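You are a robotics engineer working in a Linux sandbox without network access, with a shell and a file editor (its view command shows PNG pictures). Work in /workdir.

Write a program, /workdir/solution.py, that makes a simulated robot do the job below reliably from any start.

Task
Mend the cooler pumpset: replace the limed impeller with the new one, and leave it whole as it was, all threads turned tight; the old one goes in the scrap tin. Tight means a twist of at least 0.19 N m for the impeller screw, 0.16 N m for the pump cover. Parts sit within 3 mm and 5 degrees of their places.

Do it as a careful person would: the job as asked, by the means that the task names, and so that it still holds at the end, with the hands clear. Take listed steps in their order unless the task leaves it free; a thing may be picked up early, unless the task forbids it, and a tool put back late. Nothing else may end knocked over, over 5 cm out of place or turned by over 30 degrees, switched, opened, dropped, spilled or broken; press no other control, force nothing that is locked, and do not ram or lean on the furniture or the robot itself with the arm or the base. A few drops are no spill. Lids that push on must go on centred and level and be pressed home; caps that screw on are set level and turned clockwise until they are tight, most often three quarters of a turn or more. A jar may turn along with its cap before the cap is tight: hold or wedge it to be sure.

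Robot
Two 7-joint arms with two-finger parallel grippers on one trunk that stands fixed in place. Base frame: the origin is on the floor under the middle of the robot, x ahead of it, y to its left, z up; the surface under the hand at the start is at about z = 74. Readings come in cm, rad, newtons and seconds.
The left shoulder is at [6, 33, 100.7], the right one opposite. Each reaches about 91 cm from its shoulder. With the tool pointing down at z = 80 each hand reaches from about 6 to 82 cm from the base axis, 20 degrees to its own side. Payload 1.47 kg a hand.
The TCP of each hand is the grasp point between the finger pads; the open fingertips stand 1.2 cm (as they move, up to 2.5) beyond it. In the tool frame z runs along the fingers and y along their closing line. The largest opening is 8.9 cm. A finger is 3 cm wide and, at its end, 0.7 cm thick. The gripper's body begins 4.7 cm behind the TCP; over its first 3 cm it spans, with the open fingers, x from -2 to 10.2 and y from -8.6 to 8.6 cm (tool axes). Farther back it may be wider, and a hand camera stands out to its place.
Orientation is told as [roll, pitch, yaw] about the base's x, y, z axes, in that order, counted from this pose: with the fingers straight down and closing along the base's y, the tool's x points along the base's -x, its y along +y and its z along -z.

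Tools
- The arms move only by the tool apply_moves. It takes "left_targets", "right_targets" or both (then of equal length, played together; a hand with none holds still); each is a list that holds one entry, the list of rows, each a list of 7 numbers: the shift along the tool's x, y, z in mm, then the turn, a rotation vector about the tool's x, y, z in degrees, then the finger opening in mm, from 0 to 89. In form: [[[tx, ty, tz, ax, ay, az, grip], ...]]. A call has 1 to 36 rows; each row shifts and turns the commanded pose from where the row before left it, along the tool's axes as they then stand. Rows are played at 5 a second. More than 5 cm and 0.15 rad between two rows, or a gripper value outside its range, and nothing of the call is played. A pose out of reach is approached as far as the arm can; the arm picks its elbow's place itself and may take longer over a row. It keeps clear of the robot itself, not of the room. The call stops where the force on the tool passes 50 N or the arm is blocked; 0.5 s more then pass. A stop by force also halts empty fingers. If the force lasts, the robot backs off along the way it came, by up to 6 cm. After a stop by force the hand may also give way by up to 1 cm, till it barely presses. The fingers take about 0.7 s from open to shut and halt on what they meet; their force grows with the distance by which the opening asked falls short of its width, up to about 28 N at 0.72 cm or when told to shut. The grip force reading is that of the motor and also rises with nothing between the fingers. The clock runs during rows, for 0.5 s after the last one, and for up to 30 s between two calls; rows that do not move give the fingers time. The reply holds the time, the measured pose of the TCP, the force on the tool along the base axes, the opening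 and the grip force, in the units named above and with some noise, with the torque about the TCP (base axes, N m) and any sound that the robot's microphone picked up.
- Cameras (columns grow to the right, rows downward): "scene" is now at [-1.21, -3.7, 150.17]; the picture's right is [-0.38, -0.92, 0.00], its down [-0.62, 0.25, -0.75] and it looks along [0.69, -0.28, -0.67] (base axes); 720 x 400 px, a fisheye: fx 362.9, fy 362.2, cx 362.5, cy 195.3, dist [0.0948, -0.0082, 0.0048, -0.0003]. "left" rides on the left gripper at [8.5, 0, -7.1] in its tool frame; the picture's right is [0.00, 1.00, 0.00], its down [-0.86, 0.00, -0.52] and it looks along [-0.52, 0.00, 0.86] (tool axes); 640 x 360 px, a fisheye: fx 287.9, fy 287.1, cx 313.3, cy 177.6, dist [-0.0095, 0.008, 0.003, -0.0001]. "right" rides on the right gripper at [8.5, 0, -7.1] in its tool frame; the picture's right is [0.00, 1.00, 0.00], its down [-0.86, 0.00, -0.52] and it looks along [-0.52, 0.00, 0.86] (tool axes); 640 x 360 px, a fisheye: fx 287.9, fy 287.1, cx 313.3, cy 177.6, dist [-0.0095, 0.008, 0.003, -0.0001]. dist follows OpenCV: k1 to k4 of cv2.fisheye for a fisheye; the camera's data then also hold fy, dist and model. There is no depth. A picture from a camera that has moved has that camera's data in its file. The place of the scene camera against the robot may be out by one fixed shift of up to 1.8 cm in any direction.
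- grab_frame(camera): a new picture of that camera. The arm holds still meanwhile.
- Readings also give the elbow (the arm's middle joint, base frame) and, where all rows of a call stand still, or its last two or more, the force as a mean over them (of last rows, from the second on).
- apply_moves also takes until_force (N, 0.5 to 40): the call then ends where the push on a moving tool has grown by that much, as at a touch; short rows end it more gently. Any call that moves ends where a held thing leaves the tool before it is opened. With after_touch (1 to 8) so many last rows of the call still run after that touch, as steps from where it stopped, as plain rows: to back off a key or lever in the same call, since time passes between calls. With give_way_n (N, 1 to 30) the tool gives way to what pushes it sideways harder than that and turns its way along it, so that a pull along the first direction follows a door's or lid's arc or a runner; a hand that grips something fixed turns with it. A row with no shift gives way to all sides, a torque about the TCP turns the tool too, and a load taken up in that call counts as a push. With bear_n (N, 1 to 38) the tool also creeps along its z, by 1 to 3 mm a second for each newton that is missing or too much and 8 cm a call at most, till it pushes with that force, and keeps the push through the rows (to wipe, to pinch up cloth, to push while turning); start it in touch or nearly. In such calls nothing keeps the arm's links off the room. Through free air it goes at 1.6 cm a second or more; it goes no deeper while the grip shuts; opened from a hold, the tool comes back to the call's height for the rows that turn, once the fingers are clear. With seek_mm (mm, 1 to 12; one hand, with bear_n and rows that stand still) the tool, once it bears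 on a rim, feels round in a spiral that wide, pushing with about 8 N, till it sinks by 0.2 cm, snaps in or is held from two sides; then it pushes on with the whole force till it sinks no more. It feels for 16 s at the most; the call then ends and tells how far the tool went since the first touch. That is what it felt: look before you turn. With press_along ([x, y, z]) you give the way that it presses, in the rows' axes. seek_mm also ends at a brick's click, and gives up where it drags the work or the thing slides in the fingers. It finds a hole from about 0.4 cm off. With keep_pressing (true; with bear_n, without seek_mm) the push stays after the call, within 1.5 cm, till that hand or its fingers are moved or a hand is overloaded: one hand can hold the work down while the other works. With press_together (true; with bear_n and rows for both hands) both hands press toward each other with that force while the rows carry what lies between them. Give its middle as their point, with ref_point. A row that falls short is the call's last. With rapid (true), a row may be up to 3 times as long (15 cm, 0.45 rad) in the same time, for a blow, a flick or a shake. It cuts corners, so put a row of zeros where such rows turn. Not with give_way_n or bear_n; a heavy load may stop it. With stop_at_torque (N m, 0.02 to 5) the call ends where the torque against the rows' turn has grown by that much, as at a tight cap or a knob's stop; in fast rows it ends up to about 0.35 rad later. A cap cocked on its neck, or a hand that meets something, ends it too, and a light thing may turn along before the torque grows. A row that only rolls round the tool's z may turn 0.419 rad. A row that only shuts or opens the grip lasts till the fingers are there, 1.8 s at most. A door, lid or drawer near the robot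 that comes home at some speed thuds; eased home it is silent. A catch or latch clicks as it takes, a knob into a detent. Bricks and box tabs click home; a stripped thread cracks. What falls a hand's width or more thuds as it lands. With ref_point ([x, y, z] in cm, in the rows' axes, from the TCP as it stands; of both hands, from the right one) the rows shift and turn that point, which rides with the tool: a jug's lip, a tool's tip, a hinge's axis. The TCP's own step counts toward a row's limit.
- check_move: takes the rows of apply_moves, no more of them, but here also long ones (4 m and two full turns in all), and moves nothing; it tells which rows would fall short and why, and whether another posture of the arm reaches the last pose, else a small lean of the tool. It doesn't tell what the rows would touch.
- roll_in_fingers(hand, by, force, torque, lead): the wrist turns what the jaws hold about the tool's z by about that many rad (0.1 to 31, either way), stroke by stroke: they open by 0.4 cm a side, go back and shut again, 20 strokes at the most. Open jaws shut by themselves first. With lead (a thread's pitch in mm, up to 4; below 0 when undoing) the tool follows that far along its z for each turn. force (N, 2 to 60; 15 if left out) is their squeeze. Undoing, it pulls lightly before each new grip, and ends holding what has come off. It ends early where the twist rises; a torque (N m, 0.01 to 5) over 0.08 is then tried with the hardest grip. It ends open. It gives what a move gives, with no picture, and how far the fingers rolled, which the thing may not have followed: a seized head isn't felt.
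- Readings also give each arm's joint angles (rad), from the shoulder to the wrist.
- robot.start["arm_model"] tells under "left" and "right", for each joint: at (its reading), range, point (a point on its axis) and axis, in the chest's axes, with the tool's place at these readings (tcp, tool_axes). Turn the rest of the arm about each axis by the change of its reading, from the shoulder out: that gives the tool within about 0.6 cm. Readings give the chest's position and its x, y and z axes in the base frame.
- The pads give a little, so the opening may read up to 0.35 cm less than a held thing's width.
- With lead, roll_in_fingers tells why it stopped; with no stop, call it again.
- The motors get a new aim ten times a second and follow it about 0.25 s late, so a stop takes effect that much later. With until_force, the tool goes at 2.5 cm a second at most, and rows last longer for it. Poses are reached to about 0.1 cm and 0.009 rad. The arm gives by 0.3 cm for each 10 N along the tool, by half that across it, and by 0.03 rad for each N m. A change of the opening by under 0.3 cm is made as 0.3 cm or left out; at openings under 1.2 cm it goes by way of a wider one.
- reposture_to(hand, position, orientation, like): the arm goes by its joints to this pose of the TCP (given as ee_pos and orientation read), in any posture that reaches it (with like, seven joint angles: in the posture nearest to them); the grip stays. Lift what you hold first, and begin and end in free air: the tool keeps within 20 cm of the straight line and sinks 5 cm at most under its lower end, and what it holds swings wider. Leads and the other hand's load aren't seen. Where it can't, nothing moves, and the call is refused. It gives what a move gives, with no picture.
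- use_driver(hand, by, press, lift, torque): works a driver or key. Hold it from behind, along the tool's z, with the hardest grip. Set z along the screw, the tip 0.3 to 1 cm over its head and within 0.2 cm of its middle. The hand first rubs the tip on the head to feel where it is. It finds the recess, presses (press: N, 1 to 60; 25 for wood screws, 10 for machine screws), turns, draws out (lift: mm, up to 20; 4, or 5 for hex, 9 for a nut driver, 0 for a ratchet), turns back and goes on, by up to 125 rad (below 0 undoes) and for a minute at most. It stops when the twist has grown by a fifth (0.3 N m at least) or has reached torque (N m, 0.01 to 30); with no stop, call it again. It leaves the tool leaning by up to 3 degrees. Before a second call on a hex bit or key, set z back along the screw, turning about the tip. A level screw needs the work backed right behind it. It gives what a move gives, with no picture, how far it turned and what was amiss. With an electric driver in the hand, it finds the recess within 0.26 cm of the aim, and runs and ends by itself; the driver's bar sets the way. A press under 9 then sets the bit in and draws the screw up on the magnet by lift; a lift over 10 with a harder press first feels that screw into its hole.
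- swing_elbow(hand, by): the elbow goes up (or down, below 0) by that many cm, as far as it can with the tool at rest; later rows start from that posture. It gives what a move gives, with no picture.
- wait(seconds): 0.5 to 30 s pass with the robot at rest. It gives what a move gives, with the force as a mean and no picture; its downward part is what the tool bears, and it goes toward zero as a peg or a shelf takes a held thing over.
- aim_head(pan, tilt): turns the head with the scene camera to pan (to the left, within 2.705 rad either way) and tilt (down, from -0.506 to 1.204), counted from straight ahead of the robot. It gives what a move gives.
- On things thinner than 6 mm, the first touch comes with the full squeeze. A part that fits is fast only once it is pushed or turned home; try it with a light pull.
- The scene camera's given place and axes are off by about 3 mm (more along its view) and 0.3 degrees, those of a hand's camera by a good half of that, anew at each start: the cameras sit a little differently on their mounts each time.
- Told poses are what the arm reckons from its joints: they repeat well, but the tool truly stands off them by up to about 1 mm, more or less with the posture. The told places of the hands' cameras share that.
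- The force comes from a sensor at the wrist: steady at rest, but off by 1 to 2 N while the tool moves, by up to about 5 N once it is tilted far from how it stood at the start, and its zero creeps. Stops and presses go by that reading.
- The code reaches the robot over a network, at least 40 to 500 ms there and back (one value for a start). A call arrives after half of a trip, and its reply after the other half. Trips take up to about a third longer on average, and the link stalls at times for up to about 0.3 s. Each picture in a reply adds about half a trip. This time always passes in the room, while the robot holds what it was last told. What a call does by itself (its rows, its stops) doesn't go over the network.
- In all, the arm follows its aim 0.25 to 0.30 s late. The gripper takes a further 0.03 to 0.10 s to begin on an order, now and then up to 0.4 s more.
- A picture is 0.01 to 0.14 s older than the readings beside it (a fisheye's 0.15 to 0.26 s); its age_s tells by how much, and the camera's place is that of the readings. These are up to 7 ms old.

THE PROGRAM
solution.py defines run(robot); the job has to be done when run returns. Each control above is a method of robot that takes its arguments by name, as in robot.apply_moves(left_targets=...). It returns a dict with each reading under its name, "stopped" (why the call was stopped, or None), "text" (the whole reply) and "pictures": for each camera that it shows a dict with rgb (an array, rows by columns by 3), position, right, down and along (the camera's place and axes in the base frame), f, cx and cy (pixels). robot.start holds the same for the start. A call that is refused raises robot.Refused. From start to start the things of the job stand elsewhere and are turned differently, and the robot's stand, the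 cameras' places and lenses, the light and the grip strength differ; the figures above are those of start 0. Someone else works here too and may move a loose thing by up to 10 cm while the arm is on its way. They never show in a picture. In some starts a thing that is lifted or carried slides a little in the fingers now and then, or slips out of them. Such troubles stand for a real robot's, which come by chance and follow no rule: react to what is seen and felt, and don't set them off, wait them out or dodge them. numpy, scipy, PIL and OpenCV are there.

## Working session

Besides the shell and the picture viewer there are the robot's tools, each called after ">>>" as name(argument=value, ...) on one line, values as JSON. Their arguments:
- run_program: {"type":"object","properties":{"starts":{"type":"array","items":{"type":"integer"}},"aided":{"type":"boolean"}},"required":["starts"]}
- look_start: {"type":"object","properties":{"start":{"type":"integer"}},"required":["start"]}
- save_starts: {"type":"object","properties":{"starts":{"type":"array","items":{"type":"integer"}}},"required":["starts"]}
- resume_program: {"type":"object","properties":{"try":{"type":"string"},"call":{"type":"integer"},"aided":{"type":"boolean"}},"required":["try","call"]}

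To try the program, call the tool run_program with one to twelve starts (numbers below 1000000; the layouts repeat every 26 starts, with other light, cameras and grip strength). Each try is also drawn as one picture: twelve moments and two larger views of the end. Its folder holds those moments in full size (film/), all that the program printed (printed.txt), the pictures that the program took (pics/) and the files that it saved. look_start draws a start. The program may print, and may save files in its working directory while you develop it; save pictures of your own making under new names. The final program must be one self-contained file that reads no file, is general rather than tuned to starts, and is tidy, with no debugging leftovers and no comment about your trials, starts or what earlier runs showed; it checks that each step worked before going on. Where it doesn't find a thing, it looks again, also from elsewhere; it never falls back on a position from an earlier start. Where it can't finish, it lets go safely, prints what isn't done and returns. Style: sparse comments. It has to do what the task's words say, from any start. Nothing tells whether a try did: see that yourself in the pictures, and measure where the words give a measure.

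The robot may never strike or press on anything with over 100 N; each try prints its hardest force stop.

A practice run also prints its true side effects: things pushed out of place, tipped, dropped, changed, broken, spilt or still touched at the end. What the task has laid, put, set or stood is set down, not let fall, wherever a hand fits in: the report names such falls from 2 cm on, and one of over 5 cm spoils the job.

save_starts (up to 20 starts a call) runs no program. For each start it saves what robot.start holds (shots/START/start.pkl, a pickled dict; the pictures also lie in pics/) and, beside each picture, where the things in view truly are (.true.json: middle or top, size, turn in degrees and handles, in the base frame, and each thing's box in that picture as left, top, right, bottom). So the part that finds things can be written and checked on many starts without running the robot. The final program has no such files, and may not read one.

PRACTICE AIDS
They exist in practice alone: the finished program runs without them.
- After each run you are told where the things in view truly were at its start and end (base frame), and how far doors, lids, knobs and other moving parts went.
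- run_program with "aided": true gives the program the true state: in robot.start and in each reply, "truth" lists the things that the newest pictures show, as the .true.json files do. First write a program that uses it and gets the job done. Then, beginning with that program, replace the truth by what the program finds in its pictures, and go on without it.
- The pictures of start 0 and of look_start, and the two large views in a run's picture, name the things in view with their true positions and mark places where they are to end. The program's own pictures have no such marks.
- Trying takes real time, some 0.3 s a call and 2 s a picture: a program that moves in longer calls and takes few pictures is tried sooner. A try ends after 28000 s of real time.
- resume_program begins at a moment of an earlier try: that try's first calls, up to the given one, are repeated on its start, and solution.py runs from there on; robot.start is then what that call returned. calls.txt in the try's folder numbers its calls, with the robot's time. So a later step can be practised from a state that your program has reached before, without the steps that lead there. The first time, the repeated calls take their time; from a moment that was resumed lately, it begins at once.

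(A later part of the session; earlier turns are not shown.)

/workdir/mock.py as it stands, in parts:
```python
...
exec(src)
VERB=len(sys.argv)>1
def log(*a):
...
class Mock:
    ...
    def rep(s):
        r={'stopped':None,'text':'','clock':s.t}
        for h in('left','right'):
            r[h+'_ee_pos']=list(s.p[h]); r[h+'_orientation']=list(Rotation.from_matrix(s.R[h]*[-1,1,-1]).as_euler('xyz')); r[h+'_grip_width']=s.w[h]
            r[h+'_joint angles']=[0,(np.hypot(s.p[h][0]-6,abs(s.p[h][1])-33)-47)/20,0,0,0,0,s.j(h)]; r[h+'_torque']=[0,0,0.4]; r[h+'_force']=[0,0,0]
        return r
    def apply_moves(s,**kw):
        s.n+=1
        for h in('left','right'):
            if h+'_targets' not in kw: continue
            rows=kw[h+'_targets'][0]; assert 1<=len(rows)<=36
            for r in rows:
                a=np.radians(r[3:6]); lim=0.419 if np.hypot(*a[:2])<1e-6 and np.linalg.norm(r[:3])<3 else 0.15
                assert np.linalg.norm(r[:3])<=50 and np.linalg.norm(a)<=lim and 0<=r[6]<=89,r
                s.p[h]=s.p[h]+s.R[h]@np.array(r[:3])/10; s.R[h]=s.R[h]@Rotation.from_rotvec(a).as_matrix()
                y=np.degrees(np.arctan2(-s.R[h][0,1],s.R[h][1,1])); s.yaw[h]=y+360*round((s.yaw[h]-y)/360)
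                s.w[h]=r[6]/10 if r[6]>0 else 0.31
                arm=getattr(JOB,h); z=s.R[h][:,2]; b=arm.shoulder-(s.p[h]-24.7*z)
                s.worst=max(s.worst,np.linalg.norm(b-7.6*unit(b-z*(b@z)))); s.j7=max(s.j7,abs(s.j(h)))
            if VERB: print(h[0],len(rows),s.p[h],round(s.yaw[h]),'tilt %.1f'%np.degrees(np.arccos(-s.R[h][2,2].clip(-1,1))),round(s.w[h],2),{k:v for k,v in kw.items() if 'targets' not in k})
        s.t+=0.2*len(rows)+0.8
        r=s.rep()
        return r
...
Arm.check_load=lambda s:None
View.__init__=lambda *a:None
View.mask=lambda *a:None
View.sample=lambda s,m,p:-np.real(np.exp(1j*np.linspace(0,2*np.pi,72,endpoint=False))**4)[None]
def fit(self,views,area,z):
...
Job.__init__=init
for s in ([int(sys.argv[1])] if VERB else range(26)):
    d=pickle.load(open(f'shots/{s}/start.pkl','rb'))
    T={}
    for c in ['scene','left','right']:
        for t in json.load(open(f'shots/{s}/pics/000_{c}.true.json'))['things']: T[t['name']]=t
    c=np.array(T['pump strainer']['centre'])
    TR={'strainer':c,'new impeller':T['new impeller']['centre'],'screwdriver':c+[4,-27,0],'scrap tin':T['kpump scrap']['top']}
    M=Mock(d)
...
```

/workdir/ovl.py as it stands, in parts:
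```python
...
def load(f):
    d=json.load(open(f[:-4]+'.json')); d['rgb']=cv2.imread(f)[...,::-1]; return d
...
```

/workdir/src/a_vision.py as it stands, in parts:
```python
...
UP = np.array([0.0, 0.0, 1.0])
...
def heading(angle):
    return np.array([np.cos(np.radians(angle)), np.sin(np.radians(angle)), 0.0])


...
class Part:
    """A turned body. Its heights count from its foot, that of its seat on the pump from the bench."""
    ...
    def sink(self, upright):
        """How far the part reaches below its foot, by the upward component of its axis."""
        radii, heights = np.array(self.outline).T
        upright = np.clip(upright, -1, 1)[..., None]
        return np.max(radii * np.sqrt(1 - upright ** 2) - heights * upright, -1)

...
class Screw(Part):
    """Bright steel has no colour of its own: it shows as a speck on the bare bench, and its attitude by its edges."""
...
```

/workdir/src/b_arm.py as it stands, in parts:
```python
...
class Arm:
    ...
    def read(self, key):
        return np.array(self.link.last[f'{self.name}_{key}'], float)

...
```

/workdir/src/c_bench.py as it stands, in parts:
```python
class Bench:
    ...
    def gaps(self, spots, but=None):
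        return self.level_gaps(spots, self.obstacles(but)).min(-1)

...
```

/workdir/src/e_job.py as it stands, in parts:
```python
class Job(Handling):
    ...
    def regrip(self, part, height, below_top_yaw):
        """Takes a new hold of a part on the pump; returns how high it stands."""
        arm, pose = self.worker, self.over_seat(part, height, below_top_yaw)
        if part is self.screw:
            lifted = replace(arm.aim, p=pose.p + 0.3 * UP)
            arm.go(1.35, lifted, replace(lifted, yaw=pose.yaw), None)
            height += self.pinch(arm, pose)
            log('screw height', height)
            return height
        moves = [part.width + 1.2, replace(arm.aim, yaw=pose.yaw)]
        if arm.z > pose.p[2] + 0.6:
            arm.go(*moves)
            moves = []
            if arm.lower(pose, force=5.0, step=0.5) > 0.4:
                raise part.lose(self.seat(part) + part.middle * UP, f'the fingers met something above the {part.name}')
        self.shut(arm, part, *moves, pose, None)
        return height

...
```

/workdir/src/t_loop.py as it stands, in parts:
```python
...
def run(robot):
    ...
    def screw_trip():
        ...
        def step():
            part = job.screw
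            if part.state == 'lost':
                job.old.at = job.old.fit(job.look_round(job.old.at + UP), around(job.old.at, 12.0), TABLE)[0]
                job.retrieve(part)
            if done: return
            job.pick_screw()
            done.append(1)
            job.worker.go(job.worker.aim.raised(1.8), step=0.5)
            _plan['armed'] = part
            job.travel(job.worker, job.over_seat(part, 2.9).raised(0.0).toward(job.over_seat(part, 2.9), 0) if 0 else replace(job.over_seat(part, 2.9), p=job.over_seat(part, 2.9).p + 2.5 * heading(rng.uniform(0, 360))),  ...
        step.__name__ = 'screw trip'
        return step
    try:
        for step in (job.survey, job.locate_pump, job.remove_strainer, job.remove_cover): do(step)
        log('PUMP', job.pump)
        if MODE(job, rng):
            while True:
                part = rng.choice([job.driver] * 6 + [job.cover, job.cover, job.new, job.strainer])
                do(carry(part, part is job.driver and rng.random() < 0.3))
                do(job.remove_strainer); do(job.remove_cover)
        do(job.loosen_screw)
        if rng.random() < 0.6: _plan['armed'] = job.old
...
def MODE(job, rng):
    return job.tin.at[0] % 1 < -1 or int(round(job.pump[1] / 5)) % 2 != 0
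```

```bash
cd /workdir; sed -i 's/job.over_seat(part, 2.9).raised(0.0).toward(job.over_seat(part, 2.9), 0) if 0 else //; s/job.tin.at\[0\] % 1 < -1 or //' src/t_loop.py; cat > mock4.py <<'EOF'
# the harness on the mock, with real image code for subtract/locate/attitude
import sys,time
sys.argv=sys.argv[:1]
src=open('mock.py').read().split("for s in ([int")[0]
src=src.replace("View.__init__=lambda *a:None","").replace("View.mask=lambda *a:None","").replace("View.sample=lambda","_x=lambda").replace("VERB=len(sys.argv)>1","VERB=False")
exec(src)
exec(open('src/t_loop.py').read().replace('1350','1000'))
def log(*a):
    if a[0] not in('route','plan','sight','flats','top','screw height','survey','pump'): print('  >>',*[str(x)[:60] for x in a])
R=np.random.default_rng(0)
_loc={Part:Part.locate,Screw:Screw.locate}
def locate(self,views,points,count):
    t0=time.time(); _loc[type(self)](self,views,points,count); print('locate %.1fs'%(time.time()-t0),len(points))
    at=self.at if self.at is not None else np.array([50,-20,75.])
    for _ in range(99):
        if JOB.gaps(at,self)>self.radius: break
        at=at+R.normal(size=3)
    if self is JOB.screw: return np.array([*at[:2],74.6-1.16]),UP,0.9
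    t=np.radians(80 if self is JOB.driver else R.choice([0,100])); ax=np.sin(t)*heading(R.uniform(0,360))+np.cos(t)*UP
    return np.array([*at[:2],74+self.sink(ax[2])])-self.middle*ax*[1,1,0],ax,0.9
Part.locate=Screw.locate=locate
_am=Mock.apply_moves
def am(s,**kw):
    r=_am(s,**kw)
    for h in('left','right'):
        p=next((p for p in JOB.parts if p.state=='lost'),None)
        if h+'_targets' in kw and s.w[h]==0.31 and p is not None and len(kw[h+'_targets'][0])==2: s.w[h]=2*p.radius
    return s.rep()
Mock.apply_moves=am
for s in (12,1):
    d=pickle.load(open(f'shots/{s}/start.pkl','rb')); T={}
    for c in ['scene','left','right']:
        for t in json.load(open(f'shots/{s}/pics/000_{c}.true.json'))['things']: T[t['name']]=t
    c=np.array(T['pump strainer']['centre'])
    TR={'strainer':c,'new impeller':T['new impeller']['centre'],'screwdriver':c+[4,-27,0],'scrap tin':T['kpump scrap']['top']}
    M=Mock(d); run(M); print(M.t,M.worst,M.j7)
EOF
timeout 560 python3 mock4.py 2>&1 | cut -c1-170 | tail -90
```

```text
locate 2.4s 41470
  >> find screwdriver [ 67.18 -19.73  75.43] [ 60.31 -20.24  74.22] [0.98 0.07 0.17] 0.9
  >> across screwdriver 80.0 inf None None None
  >> shove screwdriver 80.0 -9.700789368057974 Pose(p=array([ 71.58, -17.91,  77.36]), yaw=np.float64(-247. [-12.01  -4.97   0.  ]
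locate 3.1s 33979
  >> find screwdriver [ 56.1  -24.32  75.43] [ 49.86 -21.38  74.22] [ 0.89 -0.42  0.17] 0.9
  >> across screwdriver 80.0 4.621932405506752 Pose(p=array([ 56.72, -24.61,  76.87]), yaw=np.float64(-25.2 -29.999950380374592 1.5064393716215018e-16
  >> hole screwdriver 0 -0.6000000047424976
  >> STEP carry screwdriver
  >> STEP remove_strainer
  >> STEP remove_cover
  >> STEP carry screwdriver
  >> END
1000.7999999999993 64.39786106499287 2.863460732271805
  >> STEP survey
  >> STEP locate_pump
  >> STEP remove_strainer
  >> put strainer [ 58. -28.  74.] -1.5
  >> STEP remove_cover
  >> put cover [ 50. -10.  74.] -1.4999999980525587
  >> PUMP [ 65. -10.  74.]
  >> STEP loosen_screw
  >> tip [ 0.   -0.    2.25]
  >> hole screwdriver 0 -0.600000002168187
  >> STEP remove_impeller
  >> put limed impeller [50.  2. 74.] -1.5000000022850202
  >> STEP fit_impeller
  >> insert new impeller -0.9000000027016739
  >> STEP screw trip
  >> DROP screw [59.91 -8.31 98.68]
  >> TROUBLE dropped on purpose
  >> STEP screw trip
locate 1.0s 81911
  >> find screw changes [ 71.92 -15.79  73.44] [0. 0. 1.] 0.9
  >> across screw 61.0 inf None None None
  >> shove screw 61.0 inf inf inf
  >> TROUBLE there is no room to get at the screw
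  >> STEP screw trip
locate 1.0s 81911
  >> find screw changes [ 71.28 -19.25  73.44] [0. 0. 1.] 0.9
  >> across screw 61.0 inf None None None
  >> shove screw 61.0 inf inf inf
  >> TROUBLE there is no room to get at the screw
  >> STEP screw trip
locate 1.1s 81911
  >> find screw changes [ 67.15 -20.23  73.44] [0. 0. 1.] 0.9
  >> across screw 61.0 inf None None None
  >> shove screw 61.0 -1.3009012565637281 Pose(p=array([ 64.5 , -21.3 ,  77.27]), yaw=np.float64(-270. [13.  0.  0.]
locate 0.9s 81911
  >> find screw changes [ 78.61 -19.81  73.44] [0. 0. 1.] 0.9
  >> across screw 61.0 0.816663392527069 Pose(p=array([ 78.67, -20.17,  77.07]), yaw=np.float64(-120. -30.999950887906035 5.58459090332021e-16
  >> hole screw 0 -0.5999999984745585
  >> STEP screw trip
  >> DROP screw [52.81 -9.01 88.93]
  >> TROUBLE dropped on purpose
  >> STEP screw trip
locate 1.0s 81911
  >> find screw changes [54.62 -9.94 73.44] [0. 0. 1.] 0.9
  >> across screw 61.0 inf None None None
  >> shove screw 61.0 -5.378804728455711 Pose(p=array([56.38, -8.6 , 77.34]), yaw=np.float64(-22.5),  [ -4.97 -12.01   0.  ]
locate 1.0s 81911
  >> find screw changes [ 50.08 -21.45  73.44] [0. 0. 1.] 0.9
  >> across screw 61.0 0.5 Pose(p=array([ 50.28, -22.17,  76.66]), yaw=np.float64(190.0 61.00002777752081 1.0172165586522755e-16
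  >> hole screw 0 -0.6000000047434071
  >> STEP screw trip
  >> DROP screw [55.36 -2.75 87.06]
  >> TROUBLE dropped on purpose
  >> STEP screw trip
locate 1.1s 81911
  >> find screw changes [57.15 -4.33 73.44] [0. 0. 1.] 0.9
  >> across screw 61.0 inf None None None
  >> shove screw 61.0 -4.488854321760055 Pose(p=array([56.37, -5.05, 77.08]), yaw=np.float64(-180.0), [0. 8. 0.]
locate 0.9s 81911
  >> find screw changes [58.05  3.45 73.44] [0. 0. 1.] 0.9
  >> across screw 133.0 inf None None None
  >> shove screw 133.0 -8.176512978464666 Pose(p=array([60.16,  2.35, 77.35]), yaw=np.float64(225.0),  [-2.83  2.83  0.  ]
locate 0.8s 81911
  >> find screw changes [56.53  5.99 73.44] [0. 0. 1.] 0.9
  >> across screw 133.0 inf None None None
  >> shove screw 133.0 -8.074933414903992 Pose(p=array([57.74,  3.7 , 77.34]), yaw=np.float64(44.99999 [-2.83  2.83  0.  ]
locate 0.9s 81911
  >> find screw changes [53.99  7.45 73.44] [0. 0. 1.] 0.9
  >> across screw 61.0 6.302782048655223 Pose(p=array([53.74,  8.81, 76.66]), yaw=np.float64(-30.0000 61.00002777752081 9.291195649212398e-16
  >> hole screw 0 -0.6000000041142357
  >> STEP screw trip
  >> DROP screw [59.61 -5.22 97.67]
  >> TROUBLE dropped on purpose
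  >> STEP screw trip
  >> END
1000.9999999999997 64.38792251712155 2.8942069154419503
```

```bash
cd /workdir; ls; ls src; wc -l src/*.py; cat mk.sh
```

```text
c_.py
colstat.py
dbg.py
drv.py
ed.py
ev.py
geo.py
joint.py
lg.py
lib0.py
main1.py
mk.sh
mock.py
mock2.py
mock3.py
mock4.py
mont.py
ovl.py
ovl2.py
pics
rep.py
rep2.py
rep3.py
runs
scr.py
shots
slides.py
solution.py
src
src_019
src_020
src_021
src_022
src_023
start0
summ.py
sv.py
sv2.py
sv3.py
sv4.py
sv5.py
sv6.py
tv.py
tv2.py
tv3.py
tv4.py
v
a_vision.py
b_arm.py
c_bench.py
d_hands.py
e_job.py
t_drops.py
t_geo.py
t_loop.py
t_tumble.py
z_dev.py
  313 src/a_vision.py
  244 src/b_arm.py
  256 src/c_bench.py
  296 src/d_hands.py
  352 src/e_job.py
   26 src/t_drops.py
   20 src/t_geo.py
   89 src/t_loop.py
   84 src/t_tumble.py
   53 src/z_dev.py
 1733 total
cat src/a_vision.py src/b_arm.py src/c_bench.py src/d_hands.py src/e_job.py $1 src/z_dev.py > solution.py
python3 -c "import ast;ast.parse(open('solution.py').read())"
```

```bash
cd /workdir; cat src/a_vision.py
```

```text
"""Replace the impeller of the cooler pumpset. Lengths are in cm, angles in degrees."""
from contextlib import suppress
from dataclasses import dataclass, field, replace
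from itertools import product

import cv2
import numpy as np
from scipy.spatial.transform import Rotation

TABLE = 74.0
UP = np.array([0.0, 0.0, 1.0])
BENCH = ((28.0, 84.0), (-58.0, 58.0))


class Trouble(Exception):
    pass


def unit(v):
    return v / (np.linalg.norm(v, axis=-1, keepdims=True) + 1e-9)


def apart(a, b):
    return float(np.hypot(a[0] - b[0], a[1] - b[1]))


def heading(angle):
    return np.array([np.cos(np.radians(angle)), np.sin(np.radians(angle)), 0.0])


def circle(count):
    return np.array([heading(angle) for angle in np.linspace(0, 360, count, endpoint=False)])


def spokes(axis, count):
    across = unit(np.cross(axis, [0.6, 0.7, 0.01]))
    return circle(count) @ np.array([across, np.cross(axis, across), axis])


def ramp(v, zero, one):
    return np.clip((v - zero) / (one - zero), 0, 1)


def beyond_corner(a, b):
    return np.where((a > 0) & (b > 0), np.hypot(a, b), np.maximum(a, b))


def smooth(image, pixels):
    return cv2.GaussianBlur(image, (0, 0), pixels)


class View:
    """A fisheye picture with its colours taken relative to the grey bench."""

    def __init__(self, picture, hidden=()):
        self.cam = picture
        self.eye = np.array(picture['position'], float)
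        self.axes = np.array([picture['right'], picture['down'], picture['along']], float)
        rgb = smooth(np.asarray(picture['rgb'], np.float32), 0.8)
        rows, cols = rgb.shape[:2]
        v, u = np.mgrid[:rows, :cols]
        self.seen = np.float32(np.hypot(u - picture['cx'], v - picture['cy']) < 1.07 * picture['f'])
        self.seen = self.without(hidden)
        bench = grid(BENCH, 2.0, TABLE)
        tones = self.sample(rgb, bench)[self.sample(self.seen, bench) > 0.9]
        if len(tones) < 20:
            tones = rgb[seen > 0]
        level = tones.sum(1)
        self.rgb = rgb / np.median(tones[level >= 0.5 * np.percentile(level, 75)], 0)
        self.tone, self.masks = np.log(self.rgb.mean(2) + 0.05), {}

    def project(self, points):
        x, y, z = np.moveaxis((points - self.eye) @ self.axes.T, -1, 0)
        r = np.hypot(x, y) + 1e-9
        t = np.arctan2(r, z)
        d = t * np.polyval([*self.cam['dist'][::-1], 1.0], np.minimum(t * t, 2.5)) / r
        return np.stack([self.cam['cx'] + self.cam['f'] * d * x, self.cam['cy'] + self.cam['fy'] * d * y], -1)

    def sample(self, image, points):
        uv = np.float32(self.project(points)).reshape(-1, 2)
        padded = np.resize(uv, (len(uv) // 512 + 1, 512, 2))
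        values = cv2.remap(image, padded, None, cv2.INTER_LINEAR).reshape(-1, *image.shape[2:])
        return values[:len(uv)].reshape(*points.shape[:-1], *image.shape[2:])

    def without(self, hulls):
        seen = self.seen.copy()
        for points in hulls:
            cv2.fillConvexPoly(seen, cv2.convexHull(np.int32(self.project(points))), 0)
        return seen

    def subtract(self, earlier, hulls):
        """Keeps only what has changed since an earlier view from the same place, outside the hulls."""
        ground = grid(around(self.eye, 40), 4.0, TABLE)
        ground = ground[self.sample(self.seen, ground) > 0.9]
        warp = cv2.findHomography(earlier.project(ground), self.project(ground))[0]
        old, new = np.log(cv2.warpPerspective(earlier.rgb, warp, self.seen.shape[::-1]) + 0.05), np.log(self.rgb + 0.05)
        change = new - np.clip(new, cv2.erode(old, None), cv2.dilate(old, None))
        change *= cv2.erode(self.without(hulls), np.ones((9, 9)), borderValue=0)[..., None]
        self.tone = change.mean(2)
        self.masks = {'grey': self.seen, 'beige': self.mask('beige') * ramp(smooth(abs(change).max(2), 1.5), 0.02, 0.06)}
        return self

    def blur(self, points):
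        return np.linalg.norm(self.eye - points.mean(0)) / self.cam['f']

    def mask(self, colour):
        if colour not in self.masks:
            r, g, b = np.moveaxis(self.rgb + 0.02, -1, 0)
            rg, gb, rb = (r - g) / (r + g), (g - b) / (g + b), (r - b) / (r + b)
            level = (r + g + b) / 3
            terms = {
                'blue': [(rb, -0.12, -0.28), (gb, -0.04, -0.12)],
                'orange': [(rg, 0.17, 0.25), (gb, 0.17, 0.3)],
                'red': [(rg, 0.18, 0.3), (gb, 0.24, 0.14)],
                'yellow': [(gb, 0.2, 0.3), (rg, 0.13, 0.09), (rg, -0.08, -0.02), (g, 0.4, 0.6)],
                'black': [(level, 0.58, 0.42), (abs(rb), 0.25, 0.15), (abs(rg), 0.2, 0.1)],
                'beige': [(rb, 0.035, 0.075), (rb, 0.32, 0.24), (rg, 0.14, 0.09)],
                'grey': [(abs(rb), 0.09, 0.05), (abs(rg), 0.07, 0.04), (level, 0.3, 0.45), (level, 2.0, 1.7)],
            }[colour]
            self.masks[colour] = np.float32(np.min([ramp(*term) for term in terms], 0))
        return self.masks[colour]

    def match(self, colour, rings, feet, slack, axes=UP):
        """How well a turned body with these (radius, height) rings fills its outline in this colour."""
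        radii, heights = np.array(rings, float).T
        feet, axes = feet[:, None], np.broadcast_to(axes, feet.shape)[:, None]
        middle = feet + heights.mean() * axes
        sight = unit(middle - self.eye)
        across = unit(np.cross(sight, axes + 1e-4))
        angle = (np.arange(20)[:, None] + 0.5) * np.pi / 10
        normal = np.cos(angle) * across + np.sin(angle) * np.cross(across, sight)
        along = np.sum(normal * axes, -1, keepdims=True)
        radial = normal - along * axes
        ring = np.argmax(heights * along + radii * np.linalg.norm(radial, axis=-1, keepdims=True), -1)[..., None]
        edge = feet + heights[ring] * axes + radii[ring] * unit(radial)
        points = np.stack([edge - slack * normal, 0.55 * edge + 0.45 * middle, edge + slack * normal])
        seen = self.sample(self.seen, points).min(0)
        inner, core, outer = self.sample(self.mask(colour), points)
        return np.sum(seen * (0.6 * inner + 0.4 * core - outer), 1) / np.maximum(seen.sum(1), 13)


def grid(area, step, z):
    x, y = np.meshgrid(*(np.arange(low, high + step / 2, step) for low, high in area))
    return np.stack([x.ravel(), y.ravel(), np.full(x.size, z)], -1)


def around(point, radius):
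    return [(c - radius, c + radius) for c in point[:2]]


def cube(area, step, low, high):
    return np.vstack([grid(area, step, z) for z in np.arange(low, high, step)])


@dataclass(eq=False)
class Part:
    """A turned body. Its heights count from its foot, that of its seat on the pump from the bench."""
    name: str
    outline: list  # convex, as rings of radius and height
    looks: list  # colours, each with the rings that it fills
    middle: float = 0.0  # where it is gripped when it lies on its side
    width: float = 0.0  # between the fingers, when it is gripped from above
    grip: float = 0.0  # height of the TCP then
    seat: float = 0.0
    entry: float = 0.0  # how far it slides onto the pump
    rest: float = 0.0  # how much of that is thread
    thread: float = 0.0
    least: float = 0.45  # the score from which it counts as found
    state: str = 'laid'  # or 'fitted', 'held', 'riding', 'lost'
    at: np.ndarray = None

    def __post_init__(self):
        self.radius, self.height = map(float, np.max(self.outline, 0))
        widening, rise = np.diff(self.outline, axis=0).T
        self.rests = np.append([0, 180], np.degrees(np.arctan2(rise, widening)))

    def sink(self, upright):
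        """How far the part reaches below its foot, by the upward component of its axis."""
        radii, heights = np.array(self.outline).T
        upright = np.clip(upright, -1, 1)[..., None]
        return np.max(radii * np.sqrt(1 - upright ** 2) - heights * upright, -1)

    def hull(self, foot, axis=UP):
        return np.vstack([foot + height * axis + radius * spokes(axis, 12) for radius, height in self.outline])

    def lose(self, near, why):
        self.state, self.at = 'lost', near
        return Trouble(why)

    def fit(self, views, area, z):
        """The best place for the upright part in the area, and its score."""
        step = 0.25 * self.radius
        for slack in (1.1 * step, 0.6 * step, 0.4 * step):
            feet = grid(area, step, z)
            slack = max(slack, *(view.blur(feet) for view in views))
            scores = np.sort([view.match(*self.looks[0], feet, slack) for view in views], 0)[-2:].mean(0)
            best = feet[np.argmax(scores)]
            area, step = around(best, step), step / 4
        return best, float(scores.max())

    def locate(self, views, points, count):
        """Foot, axis and score of the part in any attitude about one of the points, as the best views show it."""
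        colour, rings = self.looks[0]
        hits = np.sort([view.sample(view.mask(colour) * view.seen, points) for view in views], 0)[-min(count, 2)]
        if hits.max(initial=0) < 0.25:
            return None, None, 0.0
        random, height = np.random.default_rng(0), np.mean(rings, 0)[1]
        tilts, bearings = np.radians(random.choice(self.rests, 8000)), random.uniform(0, 2 * np.pi, 8000)
        poses = np.column_stack([random.choice(points[hits >= hits.max() / 2], 8000), np.sin(tilts) * np.cos(bearings),
                                 np.sin(tilts) * np.sin(bearings), np.cos(tilts)])
        blur = max(view.blur(poses[:, :3]) for view in views)
        for spread in (0.4, 0.3, 0.2, 0.14, 0.1, 0.06, 0.03, 0.0):
            poses[:, 3:] = axes = unit(poses[:, 3:])
            aloft = poses[:, 2] - height * axes[:, 2] - self.sink(axes[:, 2]) - TABLE
            poses[:, 2] -= aloft * (aloft < 0.9)
            feet = poses[:, :3] - height * axes
            slack = max((0.06 + 0.5 * spread) * self.radius, blur)
            each = [np.mean([view.match(*look, feet, slack, axes) for look in self.looks], 0) for view in views]
            tipped = abs(np.degrees(np.arccos(axes[:, 2:])) - self.rests).min(1)
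            scores = np.sort(each, 0)[-count:].mean(0) * np.where(aloft < 0.9, 1 - np.minimum(tipped, 10) / 150, 0.9)
            best = np.argsort(-scores)[:80]
            scatter = random.normal(size=(80, 30, 6)) * spread * np.repeat([0.5 * self.radius, 0.6], 3)
            poses = np.vstack([poses[best], *(poses[best, None] + scatter)])
        return feet[best[0]], axes[best[0]], float(scores[best[0]])


class Screw(Part):
    """Bright steel has no colour of its own: it shows as a speck on the bare bench, and its attitude by its edges."""
    LYING = 0.6  # about how high its middle is above what it lies on

    def locate(self, views, points, count):
        scores, ring = [], points + 2.4 * circle(12)[:, None]
        for view in views:
            pixel = view.blur(points)
            detail = smooth(view.tone, 0.12 / pixel) - smooth(view.tone, 0.6 / pixel)
            detail = np.sqrt(smooth(detail ** 2, 0.45 / pixel))
            busy = np.sort(view.sample(detail, ring), 0)[8]
            bare = np.minimum(view.sample(view.mask('grey'), ring).mean(0),
                              view.sample(smooth(view.mask('grey'), 0.7 / pixel), points) + 0.1)
            seen = view.sample(view.seen, ring).min(0)
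            scores.append(view.sample(detail, points) / (6 * busy + 0.02) * ramp(bare, 0.35, 0.65) * seen)
        scores = np.sort(scores, 0)[-max(count - 1, 1)]
        return points[np.argmax(scores)] - self.middle * UP, UP, float(scores.max())

    def edges(self, view, flange, axis):
        """Points and tangents of the flange, head and shank, as far as the flange does not hide them."""
        sight = unit(flange - view.eye)
        across, ring = unit(np.cross(sight, axis)), spokes(axis, 24)
        shank = [height * axis + side * across for height in np.linspace(-1.05, -0.1, 8) for side in (-0.18, 0.18)]
        points = np.vstack([0.8 * ring, 0.42 * ring[::2] + 0.34 * axis, shank])
        tangents = np.vstack([np.cross(axis, ring), np.cross(axis, ring[::2]), np.tile(axis, (16, 1))])
        behind = points @ axis / (sight @ axis)
        shown = (behind < 0.01) | (np.linalg.norm(points - behind[:, None] * sight, axis=1) > 0.8)
        return flange + points[shown], tangents[shown]

    def attitude(self, views):
        """Foot and axis of the resting attitude whose edges best follow the grain of the pictures."""
        shifts, grains, options = grid(around(np.zeros(2), 0.9), 0.06, 0.0), [], []
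        for view in views:
            tone = view.tone - smooth(view.tone, 1.5)
            slope = cv2.Sobel(tone, -1, 1, 0) + 1j * cv2.Sobel(tone, -1, 0, 1)
            grain = slope ** 2 / (abs(slope) + 1e-9) / (abs(slope) + 0.24) * view.seen
            grains.append(np.float32(np.dstack([grain.real, grain.imag])))
        for tilt, toward in product((61, 133, 180), circle(36)):
            axis = np.array([toward, UP]).T @ heading(90 - tilt)[:2]
            flange, score = self.at + (self.sink(axis[2]) + self.middle * axis[2] - self.LYING) * UP, 0
            for view, grain in zip(views, grains):
                points, tangents = self.edges(view, flange, axis)
                pixels = view.project(points)
                runs = (view.project(points + 0.01 * tangents) - pixels) @ [1, 1j] * 100 * view.blur(points)
                normals = -runs ** 2 / (abs(runs) + 1e-9)
                moved = np.float32(pixels + (view.project(flange + shifts) - view.project(flange))[:, None])
                fits = (cv2.remap(grain, moved, None, cv2.INTER_LINEAR) @ [1, -1j] @ normals).real.reshape(31, 31)
                score += cv2.dilate(fits, np.ones((5, 5))) + 0.2 * fits - 0.04 * abs(runs).sum()
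            options.append((score.max(), flange + shifts[score.argmax()] - self.middle * axis, axis))
        return max(options, key=lambda option: option[0])[1:]


def make_parts():
    cage = [(3.45, 0.0), (3.45, 6.0), (1.4, 7.6)]
    cap = [(2.8, 0.0), (2.8, 2.0), (1.5, 3.8)]
    vanes = [(1.85, 0.0), (1.85, 0.3), (0.92, 2.8)]
    bolt = [(0.2, 0.0), (0.8, 1.12), (0.8, 1.2), (0.44, 1.6)]
    handle = [('yellow', [(1.7, 8.4), (1.2, 9.2)]), ('black', [(1.2, 5.0), (1.65, 6.6), (1.7, 8.2)]),
              ('yellow', [(1.4, 4.25), (1.3, 4.9)])]
    return (
        Part('strainer', cage, [('blue', cage)], middle=3.5, width=2.8, grip=8.65, seat=13.5, entry=4.0,
             least=0.38, state='fitted'),
        Part('cover', cap, [('black', cap)], middle=1.4, width=5.56, grip=2.7, seat=14.7, entry=2.0,
             rest=0.6, thread=0.3, state='fitted'),
        Part('limed impeller', vanes, [('beige', vanes)], middle=1.0, width=1.87, grip=4.15, seat=14.9, entry=3.1,
             state='fitted'),
        Part('new impeller', vanes, [('orange', vanes)], middle=1.0, width=1.82, grip=4.15, seat=14.9, entry=3.1,
             least=0.3),
        Screw('screw', bolt, [], middle=1.16, width=0.88, grip=3.68, seat=16.6, entry=1.4,
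              rest=0.5, thread=0.08, state='fitted'),
        Part('screwdriver', [(0.2, 0.0), (1.7, 8.4), (1.2, 9.35)], handle, middle=7.0, width=3.25, grip=7.19, entry=4.5,
             least=0.2),
        Part('scrap tin', [(7.0, 0.0), (8.0, 3.2)], [('red', [(5.8, 0.0), (6.2, 3.2)])]),
    )


def tip_reach(opening):
    return float(np.interp(opening, [0, 1.5, 3.0, 6.0, 8.9], [2.44, 2.51, 2.5, 2.12, 1.22]))


def finger_hulls(opening):
    """Point sets in the tool frame whose hulls cover the fingers and their links."""
    tip, half = tip_reach(opening), opening / 2
    finger = [(half - 0.2, tip + 0.2), (half + 1.0, tip + 0.2), (half - 0.2, tip - 6.5), (half + 2.2, tip - 6.5)]
    link = [(half, tip - 5.0), (half + 3.2, tip - 5.0), (half + 4.2, tip - 8.0), (0.5, -7.0)]
    return [np.array([(x, side * y, z) for x in (-1.7, 1.7) for y, z in outline])
            for side in (-1, 1) for outline in (finger, link)]
```

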